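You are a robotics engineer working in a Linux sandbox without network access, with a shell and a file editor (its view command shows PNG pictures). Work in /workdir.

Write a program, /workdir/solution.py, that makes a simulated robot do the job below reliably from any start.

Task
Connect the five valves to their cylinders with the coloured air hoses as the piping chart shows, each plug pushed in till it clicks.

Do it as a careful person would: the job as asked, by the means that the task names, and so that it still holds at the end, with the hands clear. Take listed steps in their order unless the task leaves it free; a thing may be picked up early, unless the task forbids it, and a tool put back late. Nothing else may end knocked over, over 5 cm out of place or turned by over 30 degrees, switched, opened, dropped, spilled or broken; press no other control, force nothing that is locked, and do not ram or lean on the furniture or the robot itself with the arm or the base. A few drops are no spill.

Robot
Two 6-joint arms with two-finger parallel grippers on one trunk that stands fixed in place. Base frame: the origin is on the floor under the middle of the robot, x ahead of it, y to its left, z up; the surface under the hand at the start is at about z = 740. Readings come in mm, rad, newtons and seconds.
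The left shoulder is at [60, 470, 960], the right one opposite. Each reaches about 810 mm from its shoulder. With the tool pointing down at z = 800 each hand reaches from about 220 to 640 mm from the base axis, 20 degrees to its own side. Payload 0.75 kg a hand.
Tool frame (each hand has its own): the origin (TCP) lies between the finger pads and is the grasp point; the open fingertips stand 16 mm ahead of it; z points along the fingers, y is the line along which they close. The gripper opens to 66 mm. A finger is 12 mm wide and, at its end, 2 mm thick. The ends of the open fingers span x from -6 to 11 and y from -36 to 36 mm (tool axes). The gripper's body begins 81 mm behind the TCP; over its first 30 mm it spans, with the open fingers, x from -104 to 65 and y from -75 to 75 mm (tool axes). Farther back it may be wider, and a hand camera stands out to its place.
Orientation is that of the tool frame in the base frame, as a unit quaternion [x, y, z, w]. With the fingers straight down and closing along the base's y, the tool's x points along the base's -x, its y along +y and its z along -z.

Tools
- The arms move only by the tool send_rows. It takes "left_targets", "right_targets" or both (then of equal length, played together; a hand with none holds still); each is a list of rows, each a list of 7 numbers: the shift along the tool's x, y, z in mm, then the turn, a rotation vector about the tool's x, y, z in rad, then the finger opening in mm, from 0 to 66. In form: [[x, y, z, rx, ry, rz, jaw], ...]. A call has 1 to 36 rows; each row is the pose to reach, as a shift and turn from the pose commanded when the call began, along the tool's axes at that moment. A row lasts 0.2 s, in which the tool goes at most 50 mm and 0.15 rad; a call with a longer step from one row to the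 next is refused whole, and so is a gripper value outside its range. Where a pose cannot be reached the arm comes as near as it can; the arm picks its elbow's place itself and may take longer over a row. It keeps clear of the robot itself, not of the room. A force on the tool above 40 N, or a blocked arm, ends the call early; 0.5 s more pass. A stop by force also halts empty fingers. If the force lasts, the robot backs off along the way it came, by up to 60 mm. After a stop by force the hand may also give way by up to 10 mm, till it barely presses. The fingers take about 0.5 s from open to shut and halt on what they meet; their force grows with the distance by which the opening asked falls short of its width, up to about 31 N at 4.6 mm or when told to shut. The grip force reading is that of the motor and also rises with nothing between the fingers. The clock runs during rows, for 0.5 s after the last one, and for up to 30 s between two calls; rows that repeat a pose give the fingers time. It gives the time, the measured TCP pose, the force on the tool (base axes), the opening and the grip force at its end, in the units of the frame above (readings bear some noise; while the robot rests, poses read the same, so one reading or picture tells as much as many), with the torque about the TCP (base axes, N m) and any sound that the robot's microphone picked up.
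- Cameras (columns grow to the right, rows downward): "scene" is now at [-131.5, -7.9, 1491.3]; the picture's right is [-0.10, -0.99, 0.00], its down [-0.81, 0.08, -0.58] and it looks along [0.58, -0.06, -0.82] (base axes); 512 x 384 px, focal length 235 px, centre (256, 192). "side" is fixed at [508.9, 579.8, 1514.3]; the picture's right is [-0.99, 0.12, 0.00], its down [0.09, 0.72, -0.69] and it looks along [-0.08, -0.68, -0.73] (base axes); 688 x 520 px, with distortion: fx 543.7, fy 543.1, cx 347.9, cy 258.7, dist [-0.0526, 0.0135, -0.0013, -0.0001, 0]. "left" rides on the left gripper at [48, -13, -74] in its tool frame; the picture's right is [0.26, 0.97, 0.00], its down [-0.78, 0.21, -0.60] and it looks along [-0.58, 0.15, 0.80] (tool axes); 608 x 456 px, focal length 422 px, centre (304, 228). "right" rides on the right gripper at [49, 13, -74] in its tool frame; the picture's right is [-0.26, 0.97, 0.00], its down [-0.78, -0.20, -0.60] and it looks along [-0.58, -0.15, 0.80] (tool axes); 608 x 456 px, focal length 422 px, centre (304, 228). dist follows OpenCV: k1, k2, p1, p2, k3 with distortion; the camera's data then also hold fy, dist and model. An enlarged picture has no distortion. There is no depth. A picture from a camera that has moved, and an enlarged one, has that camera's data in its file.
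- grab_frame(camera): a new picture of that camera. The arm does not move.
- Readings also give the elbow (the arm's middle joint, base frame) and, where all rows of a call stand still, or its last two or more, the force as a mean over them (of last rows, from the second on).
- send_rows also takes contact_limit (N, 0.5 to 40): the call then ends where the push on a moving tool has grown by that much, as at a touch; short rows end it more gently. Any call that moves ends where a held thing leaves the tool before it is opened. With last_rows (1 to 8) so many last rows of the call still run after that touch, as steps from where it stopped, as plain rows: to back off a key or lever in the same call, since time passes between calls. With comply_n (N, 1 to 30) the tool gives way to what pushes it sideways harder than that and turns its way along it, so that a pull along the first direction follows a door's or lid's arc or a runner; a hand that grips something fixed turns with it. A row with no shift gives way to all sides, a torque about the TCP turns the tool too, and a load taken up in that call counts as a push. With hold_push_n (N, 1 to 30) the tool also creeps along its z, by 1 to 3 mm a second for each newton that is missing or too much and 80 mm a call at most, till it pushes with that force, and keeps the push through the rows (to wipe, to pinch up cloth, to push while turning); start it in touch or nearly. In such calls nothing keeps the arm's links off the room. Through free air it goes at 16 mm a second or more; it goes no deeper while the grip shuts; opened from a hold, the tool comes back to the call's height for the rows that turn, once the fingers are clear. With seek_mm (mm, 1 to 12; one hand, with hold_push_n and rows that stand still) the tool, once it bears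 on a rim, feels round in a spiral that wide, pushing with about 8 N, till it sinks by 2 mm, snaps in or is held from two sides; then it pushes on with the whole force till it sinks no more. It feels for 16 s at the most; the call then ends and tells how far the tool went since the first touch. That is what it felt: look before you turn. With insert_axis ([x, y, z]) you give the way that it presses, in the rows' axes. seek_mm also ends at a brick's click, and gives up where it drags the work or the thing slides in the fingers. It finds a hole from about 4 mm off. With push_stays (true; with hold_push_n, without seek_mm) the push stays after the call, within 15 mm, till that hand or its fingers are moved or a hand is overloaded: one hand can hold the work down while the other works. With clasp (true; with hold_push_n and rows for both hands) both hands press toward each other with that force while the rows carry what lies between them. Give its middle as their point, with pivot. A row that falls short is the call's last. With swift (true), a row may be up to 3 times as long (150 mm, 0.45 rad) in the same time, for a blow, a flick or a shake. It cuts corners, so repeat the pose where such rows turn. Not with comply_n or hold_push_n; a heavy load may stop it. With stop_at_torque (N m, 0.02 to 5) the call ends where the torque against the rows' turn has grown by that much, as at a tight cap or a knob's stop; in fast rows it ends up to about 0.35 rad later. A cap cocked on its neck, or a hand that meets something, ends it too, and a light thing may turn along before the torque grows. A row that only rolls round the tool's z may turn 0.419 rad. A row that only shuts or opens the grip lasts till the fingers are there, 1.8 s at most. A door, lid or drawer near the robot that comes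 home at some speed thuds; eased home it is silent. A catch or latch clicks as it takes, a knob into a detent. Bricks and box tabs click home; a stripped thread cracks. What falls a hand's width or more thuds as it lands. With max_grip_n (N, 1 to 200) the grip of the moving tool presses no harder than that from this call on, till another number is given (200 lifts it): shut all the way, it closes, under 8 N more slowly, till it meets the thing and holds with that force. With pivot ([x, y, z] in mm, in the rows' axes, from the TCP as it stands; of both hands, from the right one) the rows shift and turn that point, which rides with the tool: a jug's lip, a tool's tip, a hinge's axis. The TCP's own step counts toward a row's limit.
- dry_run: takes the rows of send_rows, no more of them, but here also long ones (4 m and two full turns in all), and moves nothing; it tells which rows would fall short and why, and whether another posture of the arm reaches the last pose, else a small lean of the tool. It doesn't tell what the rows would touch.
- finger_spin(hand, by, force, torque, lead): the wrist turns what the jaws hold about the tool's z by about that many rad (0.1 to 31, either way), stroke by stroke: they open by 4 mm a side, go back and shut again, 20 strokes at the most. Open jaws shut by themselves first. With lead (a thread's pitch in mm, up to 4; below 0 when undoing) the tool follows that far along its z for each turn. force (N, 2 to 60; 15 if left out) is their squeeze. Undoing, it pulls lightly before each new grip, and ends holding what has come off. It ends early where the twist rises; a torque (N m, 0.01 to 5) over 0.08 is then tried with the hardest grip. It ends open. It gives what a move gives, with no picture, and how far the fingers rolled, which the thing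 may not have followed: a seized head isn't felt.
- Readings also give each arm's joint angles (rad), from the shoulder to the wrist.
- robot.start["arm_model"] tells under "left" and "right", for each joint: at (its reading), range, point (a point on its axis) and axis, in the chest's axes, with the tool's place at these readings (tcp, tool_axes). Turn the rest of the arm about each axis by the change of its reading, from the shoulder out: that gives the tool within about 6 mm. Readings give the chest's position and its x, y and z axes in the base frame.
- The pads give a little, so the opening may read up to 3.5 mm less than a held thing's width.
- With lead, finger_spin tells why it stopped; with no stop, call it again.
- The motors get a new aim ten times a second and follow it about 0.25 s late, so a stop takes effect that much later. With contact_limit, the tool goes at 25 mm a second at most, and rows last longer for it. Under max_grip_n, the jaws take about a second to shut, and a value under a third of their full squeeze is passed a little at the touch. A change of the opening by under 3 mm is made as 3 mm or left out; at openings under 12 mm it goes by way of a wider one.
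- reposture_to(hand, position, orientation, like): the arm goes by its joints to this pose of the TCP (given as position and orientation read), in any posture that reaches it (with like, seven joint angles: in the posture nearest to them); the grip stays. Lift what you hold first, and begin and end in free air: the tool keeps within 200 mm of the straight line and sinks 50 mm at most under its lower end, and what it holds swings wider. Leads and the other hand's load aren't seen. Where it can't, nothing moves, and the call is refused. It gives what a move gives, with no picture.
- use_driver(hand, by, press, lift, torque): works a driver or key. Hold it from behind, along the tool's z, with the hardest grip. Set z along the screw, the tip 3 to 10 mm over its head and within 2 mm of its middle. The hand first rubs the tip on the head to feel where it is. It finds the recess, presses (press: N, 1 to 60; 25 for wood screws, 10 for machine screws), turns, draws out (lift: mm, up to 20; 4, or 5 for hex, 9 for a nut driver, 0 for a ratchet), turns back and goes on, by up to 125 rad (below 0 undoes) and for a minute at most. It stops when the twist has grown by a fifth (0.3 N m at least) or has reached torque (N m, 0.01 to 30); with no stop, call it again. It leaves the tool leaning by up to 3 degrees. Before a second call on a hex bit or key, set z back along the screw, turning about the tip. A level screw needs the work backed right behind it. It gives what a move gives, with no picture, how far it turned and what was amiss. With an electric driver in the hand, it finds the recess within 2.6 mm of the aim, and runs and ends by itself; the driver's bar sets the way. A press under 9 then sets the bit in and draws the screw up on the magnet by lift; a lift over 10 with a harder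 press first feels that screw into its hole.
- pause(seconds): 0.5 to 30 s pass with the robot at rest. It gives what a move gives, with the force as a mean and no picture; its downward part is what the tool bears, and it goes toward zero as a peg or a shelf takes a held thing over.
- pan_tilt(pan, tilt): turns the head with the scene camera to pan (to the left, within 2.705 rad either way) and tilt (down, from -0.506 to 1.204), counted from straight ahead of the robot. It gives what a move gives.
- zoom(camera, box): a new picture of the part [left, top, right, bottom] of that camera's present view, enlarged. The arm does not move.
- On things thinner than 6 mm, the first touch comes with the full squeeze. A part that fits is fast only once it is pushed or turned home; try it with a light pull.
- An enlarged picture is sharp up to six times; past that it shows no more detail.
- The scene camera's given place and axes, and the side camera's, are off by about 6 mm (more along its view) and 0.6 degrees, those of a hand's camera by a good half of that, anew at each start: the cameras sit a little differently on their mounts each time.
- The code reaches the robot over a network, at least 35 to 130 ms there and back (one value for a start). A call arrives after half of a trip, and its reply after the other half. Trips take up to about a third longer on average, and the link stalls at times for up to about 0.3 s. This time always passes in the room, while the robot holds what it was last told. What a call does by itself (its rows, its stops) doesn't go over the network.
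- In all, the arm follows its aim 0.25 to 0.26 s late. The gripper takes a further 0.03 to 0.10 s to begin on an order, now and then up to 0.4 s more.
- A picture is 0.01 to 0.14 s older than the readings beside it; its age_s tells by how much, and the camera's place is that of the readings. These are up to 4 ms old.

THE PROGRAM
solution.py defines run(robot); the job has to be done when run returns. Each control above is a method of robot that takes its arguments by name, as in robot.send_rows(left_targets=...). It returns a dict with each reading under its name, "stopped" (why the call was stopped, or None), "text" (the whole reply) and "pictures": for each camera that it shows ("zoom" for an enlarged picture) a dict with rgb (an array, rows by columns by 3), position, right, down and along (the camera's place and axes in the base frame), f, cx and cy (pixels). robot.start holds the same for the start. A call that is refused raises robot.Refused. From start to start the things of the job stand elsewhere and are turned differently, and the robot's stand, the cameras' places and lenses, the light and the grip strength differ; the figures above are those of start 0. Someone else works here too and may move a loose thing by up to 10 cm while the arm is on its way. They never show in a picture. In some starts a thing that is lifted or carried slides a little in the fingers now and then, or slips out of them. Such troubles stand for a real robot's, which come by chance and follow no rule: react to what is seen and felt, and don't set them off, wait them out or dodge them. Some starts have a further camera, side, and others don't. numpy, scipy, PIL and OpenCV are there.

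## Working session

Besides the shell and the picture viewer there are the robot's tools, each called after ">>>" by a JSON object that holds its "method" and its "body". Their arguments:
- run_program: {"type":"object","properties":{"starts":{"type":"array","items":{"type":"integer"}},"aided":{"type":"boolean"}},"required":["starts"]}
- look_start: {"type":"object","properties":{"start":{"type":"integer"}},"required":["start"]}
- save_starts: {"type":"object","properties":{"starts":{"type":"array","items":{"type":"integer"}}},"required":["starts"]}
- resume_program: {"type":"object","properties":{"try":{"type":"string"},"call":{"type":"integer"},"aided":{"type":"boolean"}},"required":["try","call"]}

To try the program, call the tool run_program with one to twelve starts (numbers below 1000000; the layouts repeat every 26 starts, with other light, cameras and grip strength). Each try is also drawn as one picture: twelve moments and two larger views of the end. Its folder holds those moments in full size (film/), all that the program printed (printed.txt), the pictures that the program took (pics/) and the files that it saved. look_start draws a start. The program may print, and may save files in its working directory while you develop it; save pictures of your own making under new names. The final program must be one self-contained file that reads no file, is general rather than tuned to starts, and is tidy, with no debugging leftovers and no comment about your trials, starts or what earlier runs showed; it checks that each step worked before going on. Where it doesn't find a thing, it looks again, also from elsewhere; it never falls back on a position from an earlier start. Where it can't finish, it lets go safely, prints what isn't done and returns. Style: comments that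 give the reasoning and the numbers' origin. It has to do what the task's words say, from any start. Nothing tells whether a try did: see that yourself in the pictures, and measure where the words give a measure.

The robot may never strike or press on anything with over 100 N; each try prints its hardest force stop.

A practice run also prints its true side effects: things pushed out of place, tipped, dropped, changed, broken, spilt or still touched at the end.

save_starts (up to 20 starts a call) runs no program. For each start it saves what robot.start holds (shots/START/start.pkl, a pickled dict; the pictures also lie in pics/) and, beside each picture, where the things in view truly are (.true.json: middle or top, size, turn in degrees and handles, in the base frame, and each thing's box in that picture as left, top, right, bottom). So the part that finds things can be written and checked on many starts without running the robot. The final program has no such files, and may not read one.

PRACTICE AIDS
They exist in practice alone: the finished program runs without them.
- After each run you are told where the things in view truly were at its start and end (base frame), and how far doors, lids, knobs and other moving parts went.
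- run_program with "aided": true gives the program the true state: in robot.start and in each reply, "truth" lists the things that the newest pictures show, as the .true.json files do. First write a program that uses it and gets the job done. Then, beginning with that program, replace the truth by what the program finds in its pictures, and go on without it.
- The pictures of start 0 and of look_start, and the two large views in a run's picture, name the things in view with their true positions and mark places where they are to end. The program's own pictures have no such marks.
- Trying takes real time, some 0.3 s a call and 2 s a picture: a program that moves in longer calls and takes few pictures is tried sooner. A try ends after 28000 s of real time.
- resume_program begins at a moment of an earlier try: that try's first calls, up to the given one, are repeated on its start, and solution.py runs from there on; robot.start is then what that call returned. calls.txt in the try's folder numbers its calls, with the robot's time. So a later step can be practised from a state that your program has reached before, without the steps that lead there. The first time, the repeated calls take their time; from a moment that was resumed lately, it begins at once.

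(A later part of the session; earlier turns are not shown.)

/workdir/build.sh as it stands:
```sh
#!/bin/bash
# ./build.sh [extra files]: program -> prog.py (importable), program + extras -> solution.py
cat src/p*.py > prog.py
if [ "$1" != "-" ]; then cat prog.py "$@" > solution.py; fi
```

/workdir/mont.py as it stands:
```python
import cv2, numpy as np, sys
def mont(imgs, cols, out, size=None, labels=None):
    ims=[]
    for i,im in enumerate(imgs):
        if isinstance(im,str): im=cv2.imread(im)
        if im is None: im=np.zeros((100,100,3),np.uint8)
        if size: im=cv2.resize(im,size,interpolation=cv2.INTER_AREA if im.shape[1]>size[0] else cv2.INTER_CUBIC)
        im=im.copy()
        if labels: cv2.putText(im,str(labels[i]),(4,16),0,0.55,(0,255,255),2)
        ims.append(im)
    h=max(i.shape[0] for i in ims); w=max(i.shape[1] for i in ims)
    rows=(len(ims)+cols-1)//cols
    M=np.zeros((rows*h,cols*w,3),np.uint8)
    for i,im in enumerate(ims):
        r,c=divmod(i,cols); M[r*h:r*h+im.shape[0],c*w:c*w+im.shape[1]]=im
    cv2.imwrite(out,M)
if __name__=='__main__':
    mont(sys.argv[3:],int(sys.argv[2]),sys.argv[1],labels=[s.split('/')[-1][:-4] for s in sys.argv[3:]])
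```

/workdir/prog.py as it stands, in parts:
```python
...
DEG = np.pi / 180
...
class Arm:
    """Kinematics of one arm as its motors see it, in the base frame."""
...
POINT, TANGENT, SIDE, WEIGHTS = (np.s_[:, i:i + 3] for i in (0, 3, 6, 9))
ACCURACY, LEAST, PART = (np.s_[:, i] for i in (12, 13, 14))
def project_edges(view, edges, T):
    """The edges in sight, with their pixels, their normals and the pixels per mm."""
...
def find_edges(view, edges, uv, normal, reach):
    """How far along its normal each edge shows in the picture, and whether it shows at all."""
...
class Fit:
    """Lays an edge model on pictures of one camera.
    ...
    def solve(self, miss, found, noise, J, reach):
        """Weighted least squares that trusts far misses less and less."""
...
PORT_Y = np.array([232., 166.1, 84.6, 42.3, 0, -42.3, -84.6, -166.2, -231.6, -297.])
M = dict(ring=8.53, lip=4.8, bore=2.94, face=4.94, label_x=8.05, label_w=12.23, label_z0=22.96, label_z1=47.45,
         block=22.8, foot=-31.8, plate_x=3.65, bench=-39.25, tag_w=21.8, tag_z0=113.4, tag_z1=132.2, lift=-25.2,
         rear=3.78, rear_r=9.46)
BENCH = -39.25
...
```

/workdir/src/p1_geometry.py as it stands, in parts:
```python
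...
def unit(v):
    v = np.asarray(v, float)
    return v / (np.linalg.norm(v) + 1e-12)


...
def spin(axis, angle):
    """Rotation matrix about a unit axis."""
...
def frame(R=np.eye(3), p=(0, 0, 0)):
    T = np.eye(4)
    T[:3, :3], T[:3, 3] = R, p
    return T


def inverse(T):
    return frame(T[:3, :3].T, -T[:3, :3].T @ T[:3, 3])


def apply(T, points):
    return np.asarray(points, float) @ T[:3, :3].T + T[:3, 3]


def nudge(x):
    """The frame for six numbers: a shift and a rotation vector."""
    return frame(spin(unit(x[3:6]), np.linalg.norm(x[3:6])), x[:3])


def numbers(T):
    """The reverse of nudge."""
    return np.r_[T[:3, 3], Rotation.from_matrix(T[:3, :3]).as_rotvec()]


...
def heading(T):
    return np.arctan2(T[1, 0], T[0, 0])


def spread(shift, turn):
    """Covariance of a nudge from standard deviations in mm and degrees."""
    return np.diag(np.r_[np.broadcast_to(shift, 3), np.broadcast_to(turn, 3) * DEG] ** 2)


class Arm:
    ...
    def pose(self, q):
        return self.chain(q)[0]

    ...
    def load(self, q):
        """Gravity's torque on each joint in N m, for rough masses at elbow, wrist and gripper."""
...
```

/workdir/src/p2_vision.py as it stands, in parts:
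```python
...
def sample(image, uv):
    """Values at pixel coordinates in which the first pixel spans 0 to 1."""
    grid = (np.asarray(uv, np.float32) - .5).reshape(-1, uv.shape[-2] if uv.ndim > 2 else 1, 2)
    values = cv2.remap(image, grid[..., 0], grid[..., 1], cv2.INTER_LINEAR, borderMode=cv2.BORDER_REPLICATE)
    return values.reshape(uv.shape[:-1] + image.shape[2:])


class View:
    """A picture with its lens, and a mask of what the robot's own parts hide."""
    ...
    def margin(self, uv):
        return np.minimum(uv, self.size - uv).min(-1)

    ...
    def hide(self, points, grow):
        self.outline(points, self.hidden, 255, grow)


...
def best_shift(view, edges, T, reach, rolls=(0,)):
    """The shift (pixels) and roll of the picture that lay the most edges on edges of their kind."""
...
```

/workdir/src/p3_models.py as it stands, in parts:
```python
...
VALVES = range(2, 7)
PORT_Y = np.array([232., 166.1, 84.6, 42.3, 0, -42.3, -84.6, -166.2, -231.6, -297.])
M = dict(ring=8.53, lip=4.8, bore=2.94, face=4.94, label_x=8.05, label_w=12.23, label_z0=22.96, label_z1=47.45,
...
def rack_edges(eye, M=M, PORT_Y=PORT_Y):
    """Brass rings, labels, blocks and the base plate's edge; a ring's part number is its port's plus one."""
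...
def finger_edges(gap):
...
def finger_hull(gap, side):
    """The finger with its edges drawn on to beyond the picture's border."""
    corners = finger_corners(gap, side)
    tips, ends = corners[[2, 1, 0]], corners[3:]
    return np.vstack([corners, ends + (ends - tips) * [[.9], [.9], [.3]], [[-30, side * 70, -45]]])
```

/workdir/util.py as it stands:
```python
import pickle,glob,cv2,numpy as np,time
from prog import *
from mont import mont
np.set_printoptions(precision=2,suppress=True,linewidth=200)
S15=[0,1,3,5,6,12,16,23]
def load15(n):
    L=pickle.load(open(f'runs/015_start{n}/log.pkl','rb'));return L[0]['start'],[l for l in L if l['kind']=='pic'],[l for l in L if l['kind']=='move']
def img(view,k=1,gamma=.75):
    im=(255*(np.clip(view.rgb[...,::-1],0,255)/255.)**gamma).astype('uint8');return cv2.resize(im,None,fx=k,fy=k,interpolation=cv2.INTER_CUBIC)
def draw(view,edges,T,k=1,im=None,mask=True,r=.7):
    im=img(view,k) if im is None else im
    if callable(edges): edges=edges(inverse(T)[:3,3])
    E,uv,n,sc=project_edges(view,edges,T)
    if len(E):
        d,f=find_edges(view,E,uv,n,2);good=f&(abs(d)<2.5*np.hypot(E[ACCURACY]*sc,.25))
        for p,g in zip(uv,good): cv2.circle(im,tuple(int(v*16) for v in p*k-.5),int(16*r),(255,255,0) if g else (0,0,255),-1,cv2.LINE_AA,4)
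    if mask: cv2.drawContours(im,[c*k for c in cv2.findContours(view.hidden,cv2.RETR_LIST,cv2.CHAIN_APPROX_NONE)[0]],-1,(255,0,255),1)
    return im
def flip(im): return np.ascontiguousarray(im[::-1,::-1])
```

View /workdir/v/a.png

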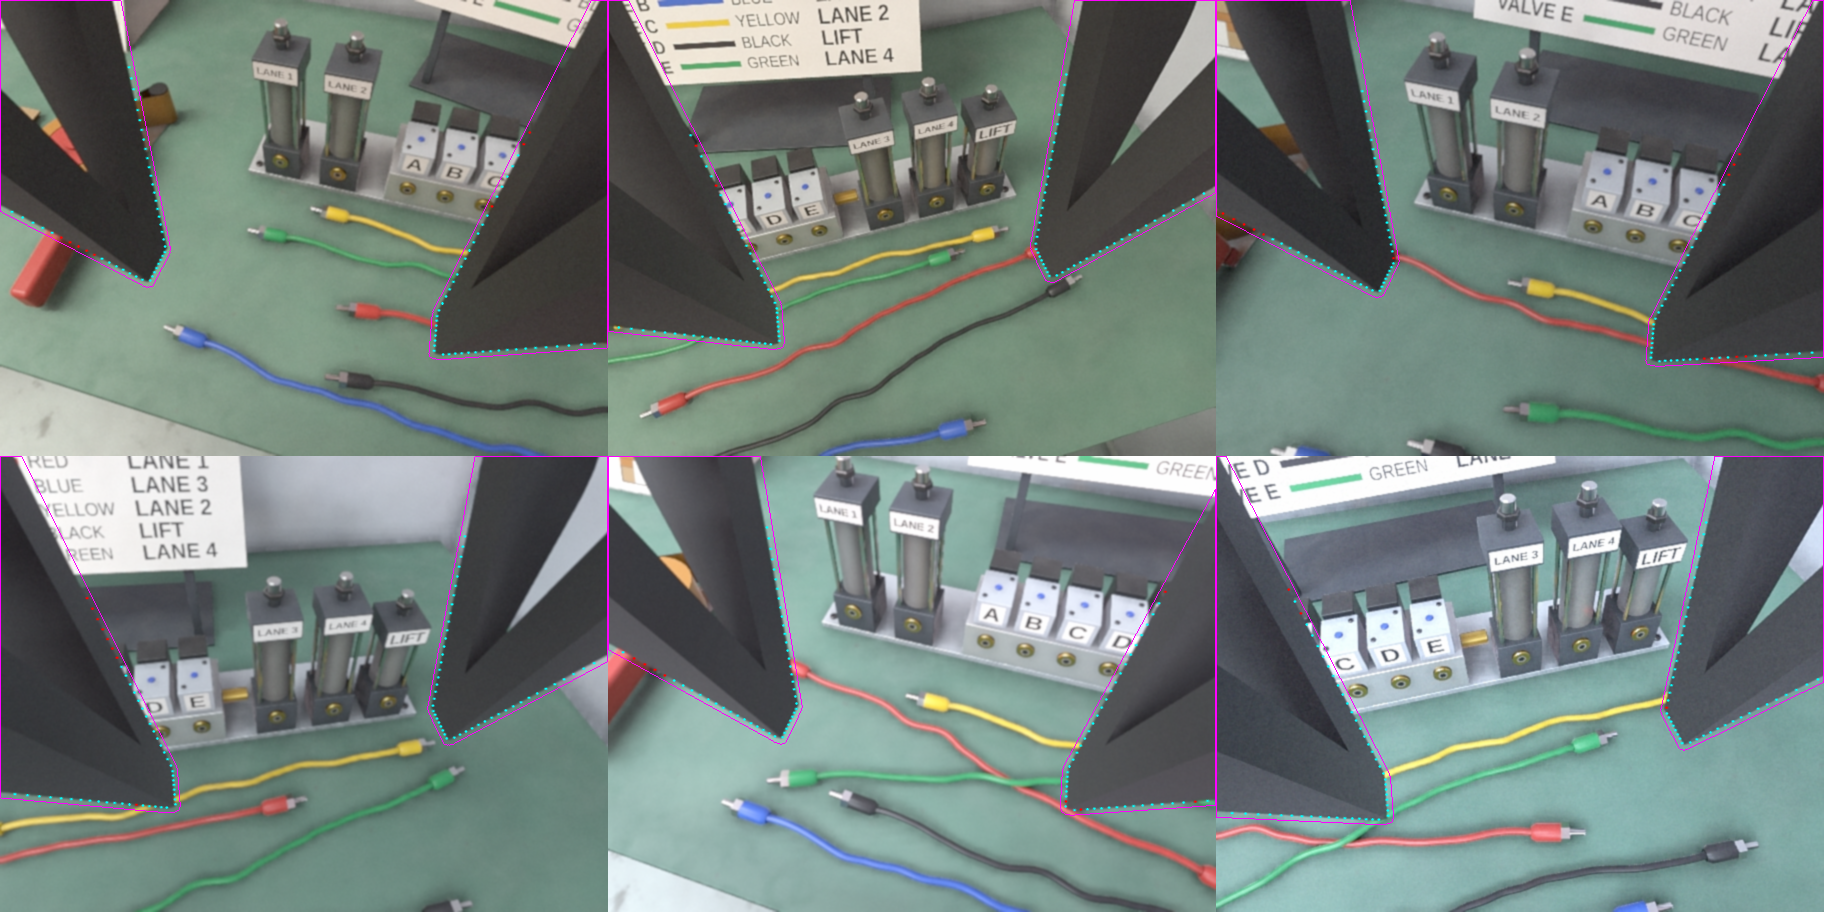

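```bash
cd /workdir && cat > src/p4_scene.py <<'E'


# ---------------------------------------------------------------- the head camera

def top_view(views, to_camera, xs, ys, z):
    """The pictures laid on a level plane, rows along X and columns along Y, and which one shows each place."""
    grid = np.stack(np.meshgrid(xs, ys, [z], indexing='ij'), -1)[:, :, 0]
    points = apply(to_camera, grid)
    pixels = [view.pixels(points) for view in views]
    margins = np.array([view.margin(uv) for view, uv in zip(views, pixels)])
    source = np.where(margins.max(0) > 1, margins.argmax(0), -1)
    image = np.zeros(grid.shape, np.float32)
    for i, (view, uv) in enumerate(zip(views, pixels)):
        image[source == i] = sample(view.rgb, uv)[source == i]
    return image, source


def locate_rack(views, bench_z):
    """The rack's pose in the base frame and the head camera's in the rack's, or None."""
    camera, height = views[0].pose, bench_z - BENCH
    xs, ys = np.arange(330., 760), np.arange(-650., 600)
    image, _ = top_view(views, inverse(camera), xs, ys, height)
    r, g, b = cv2.split(np.log(image + 10))
    brass = np.clip(np.minimum(r, g) - b - .2, 0, .4)
    # A ring is brass with none above, below or beside it, which a yellow hose cannot mimic.
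    spot = cv2.blur(brass, (15, 15))
    around = [np.roll(spot, k, axis) for axis in (0, 1) for k in (-20, 20)]
    spot = np.clip(spot - np.max(around, 0), 0, .12)
    guesses = []
    for yaw in np.arange(-20, 20.1, 1) * DEG:
        votes = sum(np.roll(spot, np.round([y * np.sin(yaw), -y * np.cos(yaw)]).astype(int), (0, 1)) for y in PORT_Y)
        i, j = np.unravel_index(votes.argmax(), votes.shape)
        guesses.append((votes.max(), yaw, xs[i], ys[j]))
    _, yaw, x, y = max(guesses)
    rough = frame(spin(Z, yaw), (x, y, height))
    # The rack stands level on the bench; the camera is off by some 6 mm and 0.6 degrees.
    place = lambda e: rough @ nudge([e[6], e[7], 0, 0, 0, e[8]])
    prior = np.diag(np.array([6, 6, 10, .6 * DEG, .6 * DEG, .6 * DEG, 30, 30, 5 * DEG]) ** 2)
    fit = Fit(views, rack_edges, lambda e: nudge(e[:6]) @ inverse(camera) @ place(e), prior, [6, 4, 3, 2, 2])
    return (place(fit.x), inverse(fit.pose), fit) if fit.share > .35 else None
E
./build.sh -; cat > t1.py <<'E'
from util import *
ims=[];RK={}
for n in S15:
    st,P,_=load15(n);V=[View(p['pic']) for p in P[1:3]];t=time.time()
    out=locate_rack(V,740.)
    if out is None: print(n,'none');continue
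    rack,cam,fit=out;RK[n]=(rack,cam)
    print(n,rack[:3,3],round(heading(rack)/DEG,1),fit.x[:3],fit.x[3:6]/DEG,round(fit.share,2),round(time.time()-t,1))
    if n in(0,12): ims+=[draw(v,rack_edges,fit.pose,2)[:330] for v in V]
    # colours
    im,_=top_view(V,fit.pose,np.arange(-300,-20.),np.arange(-400,300.),BENCH);bench=np.median(im.reshape(-1,3),0)
    T=P[0]['truth'];s=f'   bench {bench} '
    for c in('red','blue','yellow','green','black'):
        hose=[u for u in T if u['name']==c+' air hose'][0];vals=[]
        for t_ in T:
            if t_['name']==c+' hose plug':
                p=np.array(t_['centre']);e=min(hose['corners'],key=lambda x:np.linalg.norm(x-p));p=p+.35*(e-p)
                p=apply(fit.pose@inverse(rack),p)
                v=max(V,key=lambda v:v.margin(v.pixels(p)));uv=v.pixels(p)
                w=sample(v.rgb,uv+np.mgrid[-14:15,-14:15].T).reshape(-1,3);d=np.linalg.norm(np.log(w+10)-np.log(bench+10),axis=1)
                vals.append(np.median(w[d>np.percentile(d,80)],0))
        s+=f'{c} {np.log((np.array(vals[0])+10)/(bench+10))} '
    print(s)
pickle.dump(RK,open('racks15.pkl','wb'))
mont(ims,2,'v/a.png')
E
python3 t1.py
```

```text
0 [537.66 -25.13 779.25] 0.1 [-0.12  2.9  11.31] [-0.42  0.17 -0.15] 0.81 0.7
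   bench [ 80.8  102.87  83.5 ] red [ 0.43 -0.8  -0.76] blue [-0.65 -0.58  0.04] yellow [ 0.82  0.38 -0.75] green [-0.76 -0.49 -0.6 ] black [-0.82 -1.02 -0.87] 
1 [533.01 -27.94 779.25] -0.2 [-0.07  2.29  6.42] [ 0.2   0.09 -0.07] 0.82 0.6
   bench [69.56 95.86 86.04] red [ 0.49 -0.68 -0.65] blue [-0.67 -0.57  0.19] yellow [ 0.88  0.45 -0.6 ] green [-0.66 -0.29 -0.46] black [-0.66 -0.87 -0.73] 
3 [535.14 -81.55 779.25] -0.1 [-0.11  4.5  14.28] [ 0.19  0.16 -0.14] 0.77 0.6
   bench [66.95 91.03 77.86] red [ 0.65 -0.58 -0.55] blue [-0.62 -0.52  0.09] yellow [ 0.96  0.53 -0.42] green [-0.19  0.06 -0.28] black [-0.64 -0.87 -0.72] 
5 [530.14 -82.19 779.25] -0.0 [-0.08  4.   11.08] [ 0.68  0.08 -0.06] 0.82 0.5
   bench [ 86.18 109.68  91.88] red [ 0.59 -0.69 -0.64] blue [-0.47 -0.35  0.49] yellow [ 0.86  0.42 -0.72] green [-0.56  0.02 -0.3 ] black [-0.55 -0.79 -0.65] 
6 [540.8  -82.26 779.25] 0.1 [-0.18  6.26 19.68] [ 0.36  0.39 -0.34] 0.81 0.6
   bench [ 78.35 106.33  93.36] red [ 0.55 -0.71 -0.67] blue [-0.5  -0.4   0.43] yellow [ 0.96  0.54 -0.34] green [-0.46 -0.35 -0.45] black [-0.64 -0.87 -0.72] 
12 [482.53 -82.44 779.25] -0.3 [-0.03  3.23  8.58] [ 0.48  0.09 -0.05] 0.78 0.6
   bench [70.8  94.15 83.08] red [ 0.53 -0.75 -0.7 ] blue [-0.71 -0.55  0.31] yellow [ 0.92  0.48 -0.64] green [-0.59 -0.37 -0.47] black [-0.61 -0.94 -0.79] 
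16 [493.3  -82.09 779.25] -0.3 [-0.06  4.96 16.31] [ 0.07  0.16 -0.13] 0.79 0.5
   bench [ 83.95 103.32  86.93] red [ 0.65 -0.58 -0.53] blue [-0.78 -0.69 -0.09] yellow [ 0.93  0.51 -0.64] green [-0.55 -0.14 -0.38] black [-0.64 -0.87 -0.73] 
23 [542.57 -26.89 779.25] 0.4 [0.43 1.99 6.33] [ 0.02 -0.63  0.62] 0.81 0.4
   bench [67.48 98.09 91.01] red [ 0.51 -0.68 -0.64] blue [-0.67 -0.59 -0.05] yellow [ 0.97  0.54 -0.33] green [-0.68 -0.39 -0.52] black [-0.72 -0.92 -0.78] 
```

View /workdir/v/a.png

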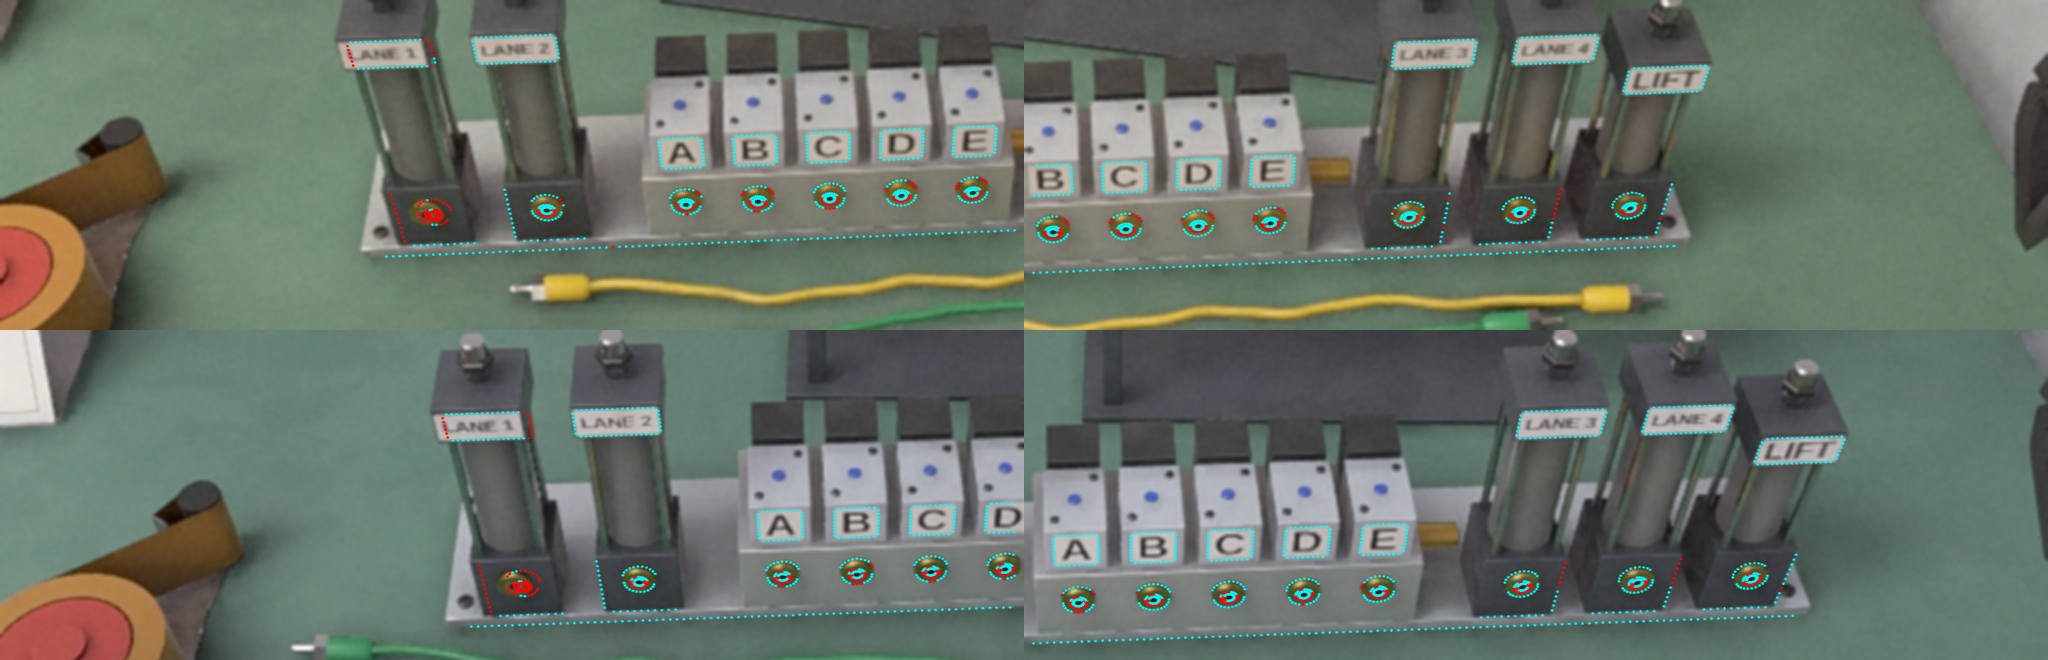

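```bash
cd /workdir && sed -i 's/PORT_Y = np.array(\[232., 166.1/PORT_Y = np.array([236.3, 166.1/' src/p3_models.py && ./build.sh - && cat >> util.py <<'E'
def toolpose(p): return frame(p['R'],p['p'])
def fit_mount(items):
    """items: (view, tool pose, gap) -> camera-from-tool"""
    v,tool,gap=items[0];Tc=inverse(v.pose)@tool;E=finger_edges(gap)
    sh=np.median([best_shift(v,E,Tc,34)[0] for v,_,_ in items],0)
    f=Fit([i[0] for i in items],lambda e:E,lambda x:nudge(x)@Tc,spread([3,3,4],.35),[16,10,6,3,2],np.r_[sh*95/v.f,0,0,0,0])
    return f
E
cat > t1.py <<'E'
from util import *
RK=pickle.load(open('racks15.pkl','rb'));ims=[];OUT={}
for n in S15:
    st,P,_=load15(n);rack=RK[n][0]
    for h in('left','right'):
        tool0=frame(Rotation.from_quat(st[h+'_orientation']).as_matrix(),st[h+'_position'])
        C=[p for p in P if p['cam']==h and p['tag']=='cal'];A=Arm(st,h)
        items=[(View(st['pictures'][h]),tool0,st[h+'_finger_gap'])]+[(View(p['pic']),toolpose(p),p['gap']) for p in C]
        qs=[np.array(st[h+'_joint angles'])[Arm.JOINTS]]+[p['q'] for p in C]
        fm=fit_mount(items);Tc=fm.pose;OUT[n,h]=dict(mount=Tc,views=[]);print(n,h,fm.x[:3],round(fm.share,2))
        for (v,tool,gap),q in zip(items,qs):
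            for k in(-1,1): v.hide(apply(Tc,finger_hull(gap,k)),5)
            T=Tc@inverse(tool)@rack;t=time.time()
            sh,roll=best_shift(v,rack_edges(inverse(T)[:3,3]),T,70,np.arange(-6,6.1,2)*DEG)
            T1=nudge([0,0,0,-sh[1]/v.f,sh[0]/v.f,0])@frame(spin(Z,roll))@T
            f=Fit([v],rack_edges,lambda x:nudge(x)@T1,spread(15,3),[14,10,7,5,3,2,2])
            d=numbers(inverse(tool)@rack@inverse(f.pose)@Tc)
            print('    ',sh,round(roll/DEG),'share %.2f'%f.share,f.count,d[:3],d[3:]/DEG,np.sqrt(np.diag(f.cov))/[1,1,1,DEG,DEG,DEG],round(time.time()-t,1)) if f.share<.65 or n==0 else 0
            OUT[n,h]['views'].append(dict(view=v,T=f.pose,info=f.info,share=f.share,q=q,tool=tool))
            if f.share<.65: ims.append(flip(draw(v,rack_edges,f.pose)))
pickle.dump(OUT,open('cal15.pkl','wb'));print(len(ims))
mont(ims[:9],3,'v/a.png')
E
python3 t1.py
```

```text
0 left [ 1.61 -0.56 -2.53] 0.89
     [-8. 28.] 2 share 0.80 483 [ 4.48  7.46 -5.54] [ 1.92  4.35 -1.28] [0.91 0.85 0.36 0.1  0.11 0.04] 0.4
     [-42.  18.] 4 share 0.92 296 [ 4.58 13.85  1.78] [-0.76  3.29 -4.59] [1.33 1.73 0.29 0.29 0.23 0.1 ] 0.3
     [-42.  16.] 0 share 0.84 264 [-0.13 14.67  6.49] [-2.37  3.73 -2.71] [0.78 1.14 0.25 0.18 0.14 0.12] 0.3
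     [-26.  10.] 4 share 0.88 321 [ 7.54  6.95 -3.28] [ 1.81  1.42 -5.55] [2.02 1.57 1.15 0.26 0.37 0.06] 0.4
     [-54.  10.] 2 share 0.87 214 [ 1.75 18.55  4.1 ] [-1.72  2.73 -4.9 ] [1.15 1.66 0.31 0.36 0.24 0.11] 0.3
0 right [-0.75  1.13  1.86] 0.93
     [-20.  32.] -2 share 0.83 595 [ 7.46  4.05 -6.56] [-5.11  3.73 -0.1 ] [0.74 0.63 0.31 0.07 0.09 0.03] 0.5
     [24. 30.] -4 share 0.94 496 [10.44 -2.9  -1.54] [-1.43  3.94  4.96] [0.65 0.88 0.17 0.15 0.11 0.04] 0.4
     [34. 38.] -2 share 0.87 419 [ 9.96 -7.39  0.74] [1.07 5.75 3.04] [0.48 0.78 0.2  0.12 0.08 0.08] 0.3
     [ 4. -4.] -6 share 0.87 516 [ 1.7   1.11 -2.97] [-2.88 -1.15  5.7 ] [0.56 1.01 0.22 0.17 0.09 0.04] 0.4
     [38. 24.] -4 share 0.87 302 [ 8.87 -8.07 -0.15] [-0.1   3.57  5.36] [1.09 1.18 0.25 0.25 0.22 0.07] 0.3
1 left [ 0.93 -3.38  1.72] 0.88
1 right [-1.7  -0.36  1.26] 0.87
     [ -4. -20.] 4 share 0.61 244 [  6.9  -20.8   -8.35] [-2.27 -4.26 -7.6 ] [1.1  1.59 0.37 0.35 0.23 0.08] 0.3
3 left [1.07 0.89 3.66] 0.87
3 right [ 2.42 -2.54 -2.26] 0.9
5 left [-5.02  0.58  7.27] 0.85
5 right [ 0.1  1.4 -2.9] 0.84
     [ 36. -18.] 2 share 0.61 266 [ 11.6  -26.57  -6.99] [ 0.53 -3.49 -2.39] [0.91 1.73 0.34 0.39 0.2  0.11] 0.2
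6 left [-3.3   3.8  -1.16] 0.76
6 right [1.03 0.63 5.23] 0.89
12 left [-2.9   3.37  3.69] 0.83
     [42. -2.] -4 share 0.43 171 [  1.53 -25.33  -4.54] [-1.86 -0.87  4.02] [1.04 1.21 0.39 0.25 0.21 0.16] 0.2
12 right [-4.12  3.22  1.81] 0.84
     [-30.   2.] 0 share 0.57 206 [-4.94 18.22  3.96] [ 2.11 -0.08  1.1 ] [1.61 1.44 0.57 0.39 0.45 0.14] 0.2
16 left [ 4.81 -2.   -0.68] 0.79
16 right [-0.77  0.22  3.94] 0.72
23 left [ 0.15 -3.15  1.41] 0.87
23 right [-0.82  0.16 -2.05] 0.89
4
```

View /workdir/v/a.png

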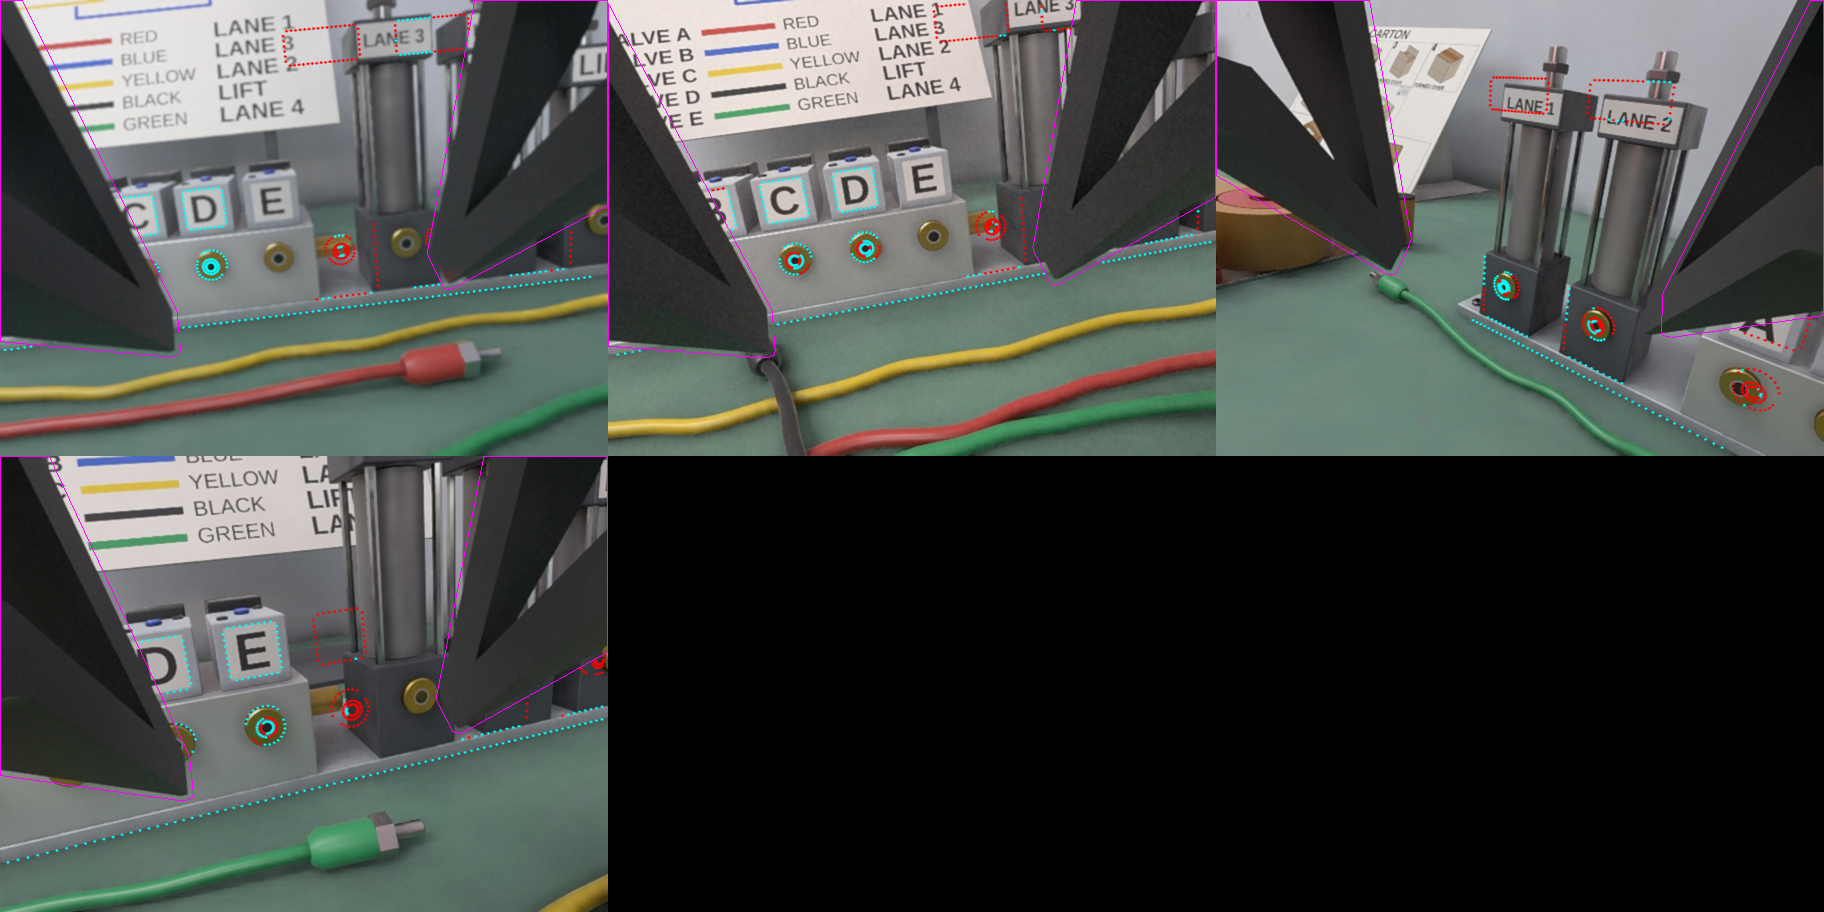

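```bash
cd /workdir && cat > t2.py <<'E'
from util import *
import prog
from scipy.sparse import lil_matrix
RK=pickle.load(open('racks15.pkl','rb'));OUT=pickle.load(open('cal15.pkl','rb'))
V=[];T=[]
for k,o in OUT.items():
    for i,w in enumerate(o['views']):
        if w['share']>.7 and i>0: V.append(w['view']);T.append(w['T'])
C,_=pickle.load(open('sfm.pkl','rb'));O=frame(p=[541.6,-27.4,778.5])
for c in C:
    n=c['name'].strip('/')
    if n[:3] in('010','017','007','000'): continue
    v=View(c);m=(v.rgb.max(2)<42).astype('uint8');v.hidden=cv2.dilate(cv2.morphologyEx(m,cv2.MORPH_OPEN,np.ones((15,15))),np.ones((7,7)))*255
    V.append(v);T.append(inverse(v.pose)@O)
names=list(M);x=np.array([M[k] for k in names]+list(PORT_Y[[0,1,7,8,9]]))*42/42.3
def unpack(x):
    y=x[len(names):];return dict(zip(names,x)),np.array([y[0],y[1],84,42,0,-42,-84,y[2],y[3],y[4]])
for it in range(4):
    m,py=unpack(x);H=np.eye(len(x))/9;g=np.zeros(len(x));res=[]
    for i,v in enumerate(V):
        T0=T[i];f=Fit([v],lambda e:rack_edges(e,m,py),lambda e:nudge(e)@T0,spread(5,1.5),[5,3,2] if it==0 else [2,2]);T[i]=f.pose
        if f.share<.6: continue
        eye=inverse(T[i])[:3,3];E0=rack_edges(eye,m,py);E=E0.copy();E[:,14]=np.arange(len(E))
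        E,uv,n,sc=project_edges(v,E,T[i]);d,fo=find_edges(v,E,uv,n,2);idx=E[:,14].astype(int);sd=np.hypot(E[ACCURACY]*sc,.25);w=fo/sd**2/(1+(d/sd/2)**2)**2
        Jp=np.array([((v.pixels(apply(nudge(e)@T[i],E[POINT]))-uv)*n).sum(1)/1e-4 for e in np.eye(6)*1e-4]).T;Jm=[]
        for k in range(len(x)):
            y=x.copy();y[k]+=1e-4;e=rack_edges(eye,*unpack(y))
            Jm.append(((v.pixels(apply(T[i],e[idx,:3]))-uv)*n).sum(1)/1e-4 if len(e)==len(E0) else 0*d)
        Jm=np.array(Jm).T;A=Jp.T@(w[:,None]*Jp)+f.firmness;B=Jp.T@(w[:,None]*Jm)
        H+=Jm.T@(w[:,None]*Jm)-B.T@np.linalg.solve(A,B);g+=Jm.T@(w*d)-B.T@np.linalg.solve(A,Jp.T@(w*d));res.append(f.share)
    x=x+np.linalg.solve(H,g)+1e-3
    print({k:round(float(v),2) for k,v in unpack(x)[0].items()},unpack(x)[1],np.mean(res),len(res))
E
python3 t2.py
```

```text
{'ring': 8.63, 'lip': 4.49, 'bore': 2.87, 'face': 4.99, 'label_x': 8.01, 'label_w': 12.08, 'label_z0': 22.89, 'label_z1': 47.05, 'block': 22.71, 'foot': -31.65, 'plate_x': 4.05, 'bench': -39.48, 'tag_w': 21.55, 'tag_z0': 112.67, 'tag_z1': 131.11, 'lift': -25.02, 'rear': 3.1, 'rear_r': 9.35} [ 234.76  164.9    84.     42.      0.    -42.    -84.   -164.99 -229.94 -294.89] 0.8994869339091582 76
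{'ring': 8.71, 'lip': 4.42, 'bore': 2.85, 'face': 4.93, 'label_x': 7.98, 'label_w': 12.07, 'label_z0': 22.89, 'label_z1': 47.04, 'block': 22.72, 'foot': -31.66, 'plate_x': 4.15, 'bench': -39.62, 'tag_w': 21.53, 'tag_z0': 112.68, 'tag_z1': 131.1, 'lift': -25.03, 'rear': 2.83, 'rear_r': 9.35} [ 234.83  164.9    84.     42.      0.    -42.    -84.   -164.97 -229.92 -294.88] 0.9543509455316093 76
{'ring': 8.75, 'lip': 4.4, 'bore': 2.83, 'face': 4.88, 'label_x': 7.97, 'label_w': 12.07, 'label_z0': 22.88, 'label_z1': 47.03, 'block': 22.71, 'foot': -31.65, 'plate_x': 4.17, 'bench': -39.66, 'tag_w': 21.52, 'tag_z0': 112.69, 'tag_z1': 131.11, 'lift': -25.03, 'rear': 2.7, 'rear_r': 9.36} [ 234.86  164.91   84.     42.      0.    -42.    -84.   -164.97 -229.92 -294.87] 0.958351273914481 76
{'ring': 8.76, 'lip': 4.39, 'bore': 2.83, 'face': 4.85, 'label_x': 7.97, 'label_w': 12.07, 'label_z0': 22.88, 'label_z1': 47.02, 'block': 22.71, 'foot': -31.64, 'plate_x': 4.17, 'bench': -39.67, 'tag_w': 21.52, 'tag_z0': 112.69, 'tag_z1': 131.11, 'lift': -25.03, 'rear': 2.64, 'rear_r': 9.36} [ 234.88  164.92   84.     42.      0.    -42.    -84.   -164.97 -229.92 -294.87] 0.9588928416028573 76
```

```bash
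cd /workdir && python3 - <<'E'
import re
s=open('src/p3_models.py').read()
s=re.sub(r"PORT_Y = np.array.*?\nBENCH = -39.25","""PORT_Y = np.array([235., 165, 84, 42, 0, -42, -84, -165, -230, -295])
M = dict(ring=8.76, lip=4.39, bore=2.83, face=4.85, label_x=7.97, label_w=12.07, label_z0=22.88, label_z1=47.02,
         block=22.71, foot=-31.64, plate_x=4.17, bench=-39.67, tag_w=21.52, tag_z0=112.69, tag_z1=131.11, lift=-25,
         rear=2.64, rear_r=9.36)
BENCH = -39.3""",s,flags=re.S)
open('src/p3_models.py','w').write(s)
E
./build.sh -; cat > t2.py <<'E'
from util import *
RK=pickle.load(open('racks15.pkl','rb'));OUT=pickle.load(open('cal15.pkl','rb'));D={}
for n in S15:
    st,P,_=load15(n);V=[View(p['pic']) for p in P[1:3]]
    rack,cam,fit=locate_rack(V,740.);RK[n]=(rack,cam);print(n,rack[:3,3],round(heading(rack)/DEG,1),fit.x[:3],fit.x[3:6]/DEG,round(fit.share,2))
    for h in('left','right'):
        o=OUT[n,h];A=Arm(st,h);W=[]
        for w in o['views']:
            if w['share']<.65: continue
            f=Fit([w['view']],rack_edges,lambda e:nudge(e)@w['T'],spread(8,2),[5,3,2,2]);W.append(dict(q=w['q'],T=f.pose,cov=f.cov,tool=w['tool'],share=f.share))
        D[n,h]=dict(A=A,W=W,mount=o['mount'],rack=rack)
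pickle.dump(RK,open('racks15.pkl','wb'));pickle.dump(D,open('cal15b.pkl','wb'))
E
python3 t2.py; cat > t3.py <<'E'
from util import *
D=pickle.load(open('cal15b.pkl','rb'))
def model(d,z,w):
    q=w['q']+z[:6]+z[6:12]*w['load']
    return nudge(z[18:24])@d['mount']@inverse(d['A'].pose(q))@d['rack']@nudge(z[12:18])
def solve(d,W,sd,mu):
    def res(u):
        z=mu+u*sd
        return np.concatenate([u]+[w['L']@numbers(model(d,z,w)@inverse(w['T'])) for w in W])
    r=least_squares(res,np.zeros(24));return mu+r.x*sd,r
for d in D.values():
    for w in d['W']:
        w['load']=d['A'].load(w['q']);w['L']=np.linalg.inv(np.linalg.cholesky(w['cov']+spread(.7,.15)))
d=D[0,'left'];print([ (numbers(inverse(d['A'].pose(w['q']))@w['tool']),w['load']) for w in d['W']])
sd=np.r_[np.array([1,1,1,3,2,2])*DEG,1e-6,.003,.005,.03,.02,1e-6,8,8,4,.1*DEG,.1*DEG,.5*DEG,1,1,1.5,.35*DEG,.35*DEG,.35*DEG];mu=np.zeros(24)
Zs=[]
for k,d in D.items():
    z,r=solve(d,d['W'],sd,mu);Zs.append(z);print(k,z[:6]/DEG,z[7:11]*1e3,z[12:15],'chi',round(2*r.cost,1),len(d['W'])*6)
Zs=np.array(Zs);print(Zs.mean(0)/sd,Zs.std(0)/sd)
E
python3 t3.py
```

```text
0 [534.78 -25.55 779.3 ] 0.2 [-0.19  1.54  6.57] [-0.37  0.14 -0.14] 0.95
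1 [529.94 -28.36 779.3 ] -0.2 [-0.17  1.05  1.95] [ 0.27  0.07 -0.06] 0.96
3 [531.95 -81.53 779.3 ] -0.1 [-0.2   3.32 10.01] [ 0.27  0.14 -0.13] 0.93
5 [527.57 -82.64 779.3 ] -0.0 [-0.18  2.57  5.99] [ 0.71  0.03 -0.03] 0.94
6 [537.96 -82.42 779.3 ] 0.1 [-0.27  4.9  14.83] [ 0.4   0.35 -0.32] 0.95
12 [479.91 -82.78 779.3 ] -0.3 [-0.14  1.88  3.8 ] [ 0.54  0.05 -0.03] 0.93
16 [491.45 -82.61 779.3 ] -0.2 [-0.13  3.33 10.81] [ 0.06  0.1  -0.09] 0.93
23 [538.84 -27.62 779.3 ] 0.4 [0.37 0.87 2.15] [ 0.13 -0.67  0.65] 0.95
[(array([ 0.07, -0.22,  0.7 , -0.  , -0.  ,  0.  ]), array([ 0.  ,  7.43,  4.47,  0.07,  0.03, -0.  ])), (array([-0.29,  0.4 ,  0.22, -0.  ,  0.  , -0.  ]), array([ 0.  ,  6.74,  3.88,  0.28,  0.02, -0.  ])), (array([-0.6 , -0.01,  0.03, -0.  ,  0.  , -0.  ]), array([ 0.  ,  9.1 ,  4.03,  0.39, -0.16, -0.  ])), (array([-0.37, -0.27, -0.34, -0.  , -0.  , -0.  ]), array([ 0.  ,  4.94,  3.65,  0.04,  0.26, -0.  ])), (array([-0.09, -0.17, -0.22, -0.  , -0.  , -0.  ]), array([ 0.  ,  7.86,  3.44,  0.29, -0.11, -0.  ]))]
(0, 'left') [-1.23 -0.39  0.2   4.19  0.66  0.67] [ 0.16  0.84  5.49 -5.28] [-0.15 -6.24 -0.87] chi 10.3 30
(0, 'right') [-0.99 -0.26  0.43  5.46 -1.21 -0.06] [-0.26 -0.42  9.45 -9.41] [ 2.07  4.04 -0.44] chi 18.6 30
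(1, 'left') [-0.56 -0.42  0.21  3.27 -1.64 -0.92] [ 0.13  0.96  6.26 -4.75] [ 8.41 -6.59 -0.4 ] chi 14.9 30
(1, 'right') [ 1.77  0.45  0.18 -6.1  -0.02 -1.37] [ 0.25 -2.64  2.   -5.56] [11.55 -6.02  0.39] chi 12.8 24
(3, 'left') [ 0.24 -0.27  0.13  0.92 -0.45 -1.37] [ 0.27 -0.12  8.22 -5.63] [ 4.   -1.53  0.38] chi 9.0 30
(3, 'right') [-0.84  0.09  0.05  3.51  0.52  1.31] [-0.46  0.18  8.04 -4.73] [2.94 5.61 0.01] chi 11.4 30
(5, 'left') [ 1.36  0.65  0.   -5.35  1.3   6.38] [  0.36  -1.78 -11.16 -11.05] [7.04 6.63 0.27] chi 28.4 30
(5, 'right') [ 1.12  0.25  0.2  -3.67 -0.05  0.3 ] [-0.27 -0.45 12.82 -0.73] [10.01 -0.63 -0.48] chi 6.9 24
(6, 'left') [ 0.61 -0.05  0.32 -2.56  0.53 -0.78] [ 0.3  -0.64 -0.19 10.69] [ 0.61  6.99 -2.94] chi 30.9 30
(6, 'right') [ 0.27  0.12 -0.02 -1.2   0.15  3.55] [-0.18  1.64  7.02 -0.79] [-1.75  0.77 -1.46] chi 10.6 30
(12, 'left') [ 1.32  0.17  0.7  -2.94 -2.27 -2.6 ] [-0.21 -0.4   5.12 10.83] [10.66  2.98 -5.11] chi 22.7 24
(12, 'right') [-0.61  0.08  0.36  1.7   3.83  0.02] [ -0.59  -0.72   5.85 -10.08] [-3.2   2.77  0.27] chi 13.1 24
(16, 'left') [-0.22  0.33  0.26  1.44  1.2   0.9 ] [  0.    -0.53 -15.72   1.36] [-7.87 -0.86 -0.48] chi 35.0 30
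(16, 'right') [ 0.46  0.49  0.02 -3.19  2.05  2.44] [-0.75  0.51  8.16 -2.01] [-7.55 -3.89 -0.87] chi 10.2 30
(23, 'left') [-0.52  0.01  0.23  0.34  1.53 -0.87] [-0.17  0.52  6.6  -9.  ] [-3.58  0.69 -0.8 ] chi 12.1 30
(23, 'right') [ 0.63  0.21 -0.03 -0.7  -2.04  0.67] [-0.45  1.08 19.79 -0.97] [ 2.38  0.13 -1.07] chi 10.1 30
[ 0.18  0.09  0.2  -0.1   0.13  0.26  0.   -0.04 -0.02  0.16 -0.15 -0.    0.28  0.04 -0.21 -0.16 -0.5  -0.07  0.02 -0.09  0.56 -0.66  0.07  0.  ] [0.89 0.3  0.19 1.12 0.77 1.06 0.   0.11 0.21 0.27 0.31 0.   0.75 0.54 0.34 0.54 0.45 0.27 0.16 0.23 0.74 0.38 0.62 0.44]
```

```bash
cd /workdir && cat >> util.py <<'E'
COLS=('red','blue','yellow','green','black')
def true_plugs(T):
    out=[]
    for t in T or []:
        if not t['name'].endswith('hose plug'): continue
        c=t['name'].split()[0];hose=[u for u in T if u['name']==c+' air hose']
        if not hose: continue
        p=np.array(t['centre']);e=np.array(min(hose[0]['corners'],key=lambda x:np.linalg.norm(x-p)));d=unit(p-e);y=unit(np.cross(Z,d))
        out.append((c,frame(np.array([d,y,np.cross(d,y)]).T,p)))
    return out
E
cat > t3.py <<'E'
from util import *
RK=pickle.load(open('racks15.pkl','rb'));OUT=pickle.load(open('cal15.pkl','rb'));S={c:[] for c in COLS+('bench',)};B=[]
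for n in S15:
    st,P,_=load15(n);rack,cam=RK[n];TP=true_plugs(P[0]['truth'])
    L=[(View(p['pic']),inverse(cam)) for p in P[1:3]]+[(w['view'],w['T']) for h in('left','right') for w in OUT[n,h]['views'] if w['share']>.7]
    for v,T in L:
        g=apply(T,np.mgrid[-250:-20:6,-300:250:6,BENCH:BENCH+.1].reshape(3,-1).T);uv=v.pixels(g);ok=(v.margin(uv)>2)&(sample(v.hidden,uv)==0)&(g[:,2]>30)
        px=sample(v.rgb,uv[ok]);bench=np.median(px,0);B.append(bench);S['bench']+=list(np.log((px[::20]+10)/(bench+10)))
        for c,F in TP:
            p=apply(T@inverse(rack)@F,np.mgrid[-14:-3:2,-2:3:2,0:1].reshape(3,-1).T);uv=v.pixels(p)
            if (v.margin(uv)>5).all() and not sample(v.hidden,uv).any(): S[c].append(np.log((np.median(sample(v.rgb,uv),0)+10)/(bench+10)))
B=np.log(np.array(B)+10);print('bench g-r,g-b',np.percentile(B[:,1]-B[:,0],[0,5,50,95,100]),np.percentile(B[:,1]-B[:,2],[0,5,50,95,100]),np.exp(np.percentile(B[:,1],[0,50,100])))
for c,a in S.items():
    a=np.array(a);print(c,len(a),'g-r',np.percentile(a[:,1]-a[:,0],[3,10,50,90,97]),'g-b',np.percentile(a[:,1]-a[:,2],[3,10,50,90,97]),'g',np.percentile(a[:,1],[3,10,50,90,97]))
E
python3 t3.py
```

```text
bench g-r,g-b [0.08 0.19 0.26 0.32 0.33] [0.07 0.09 0.14 0.22 0.26] [ 93.01 114.42 156.85]
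red 72 g-r [-1.3  -1.26 -1.06 -0.17 -0.03] g-b [-0.14 -0.11 -0.07 -0.02  0.93] g [-0.6  -0.58 -0.36 -0.09  0.02]
blue 33 g-r [-0.06 -0.03  0.01  0.12  0.15] g-b [-0.85 -0.84 -0.47 -0.04 -0.02] g [-0.5  -0.41 -0.23 -0.13 -0.05]
yellow 78 g-r [-0.46 -0.44 -0.41 -0.03 -0.  ] g-b [-0.    0.08  0.79  1.1   1.14] g [-0.2  -0.11  0.43  0.57  0.64]
green 67 g-r [0.01 0.02 0.48 0.64 0.69] g-b [-0.02 -0.01  0.28  0.35  0.36] g [-0.23 -0.18  0.17  0.32  0.35]
black 39 g-r [-0.29 -0.28 -0.25 -0.01  0.02] g-b [-0.21 -0.18 -0.15 -0.02 -0.01] g [-0.89 -0.82 -0.64 -0.16 -0.14]
bench 5449 g-r [-0.84 -0.28  0.    0.04  0.29] g-b [-0.15 -0.05 -0.01  0.11  0.7 ] g [-0.68 -0.34  0.    0.11  0.31]
```

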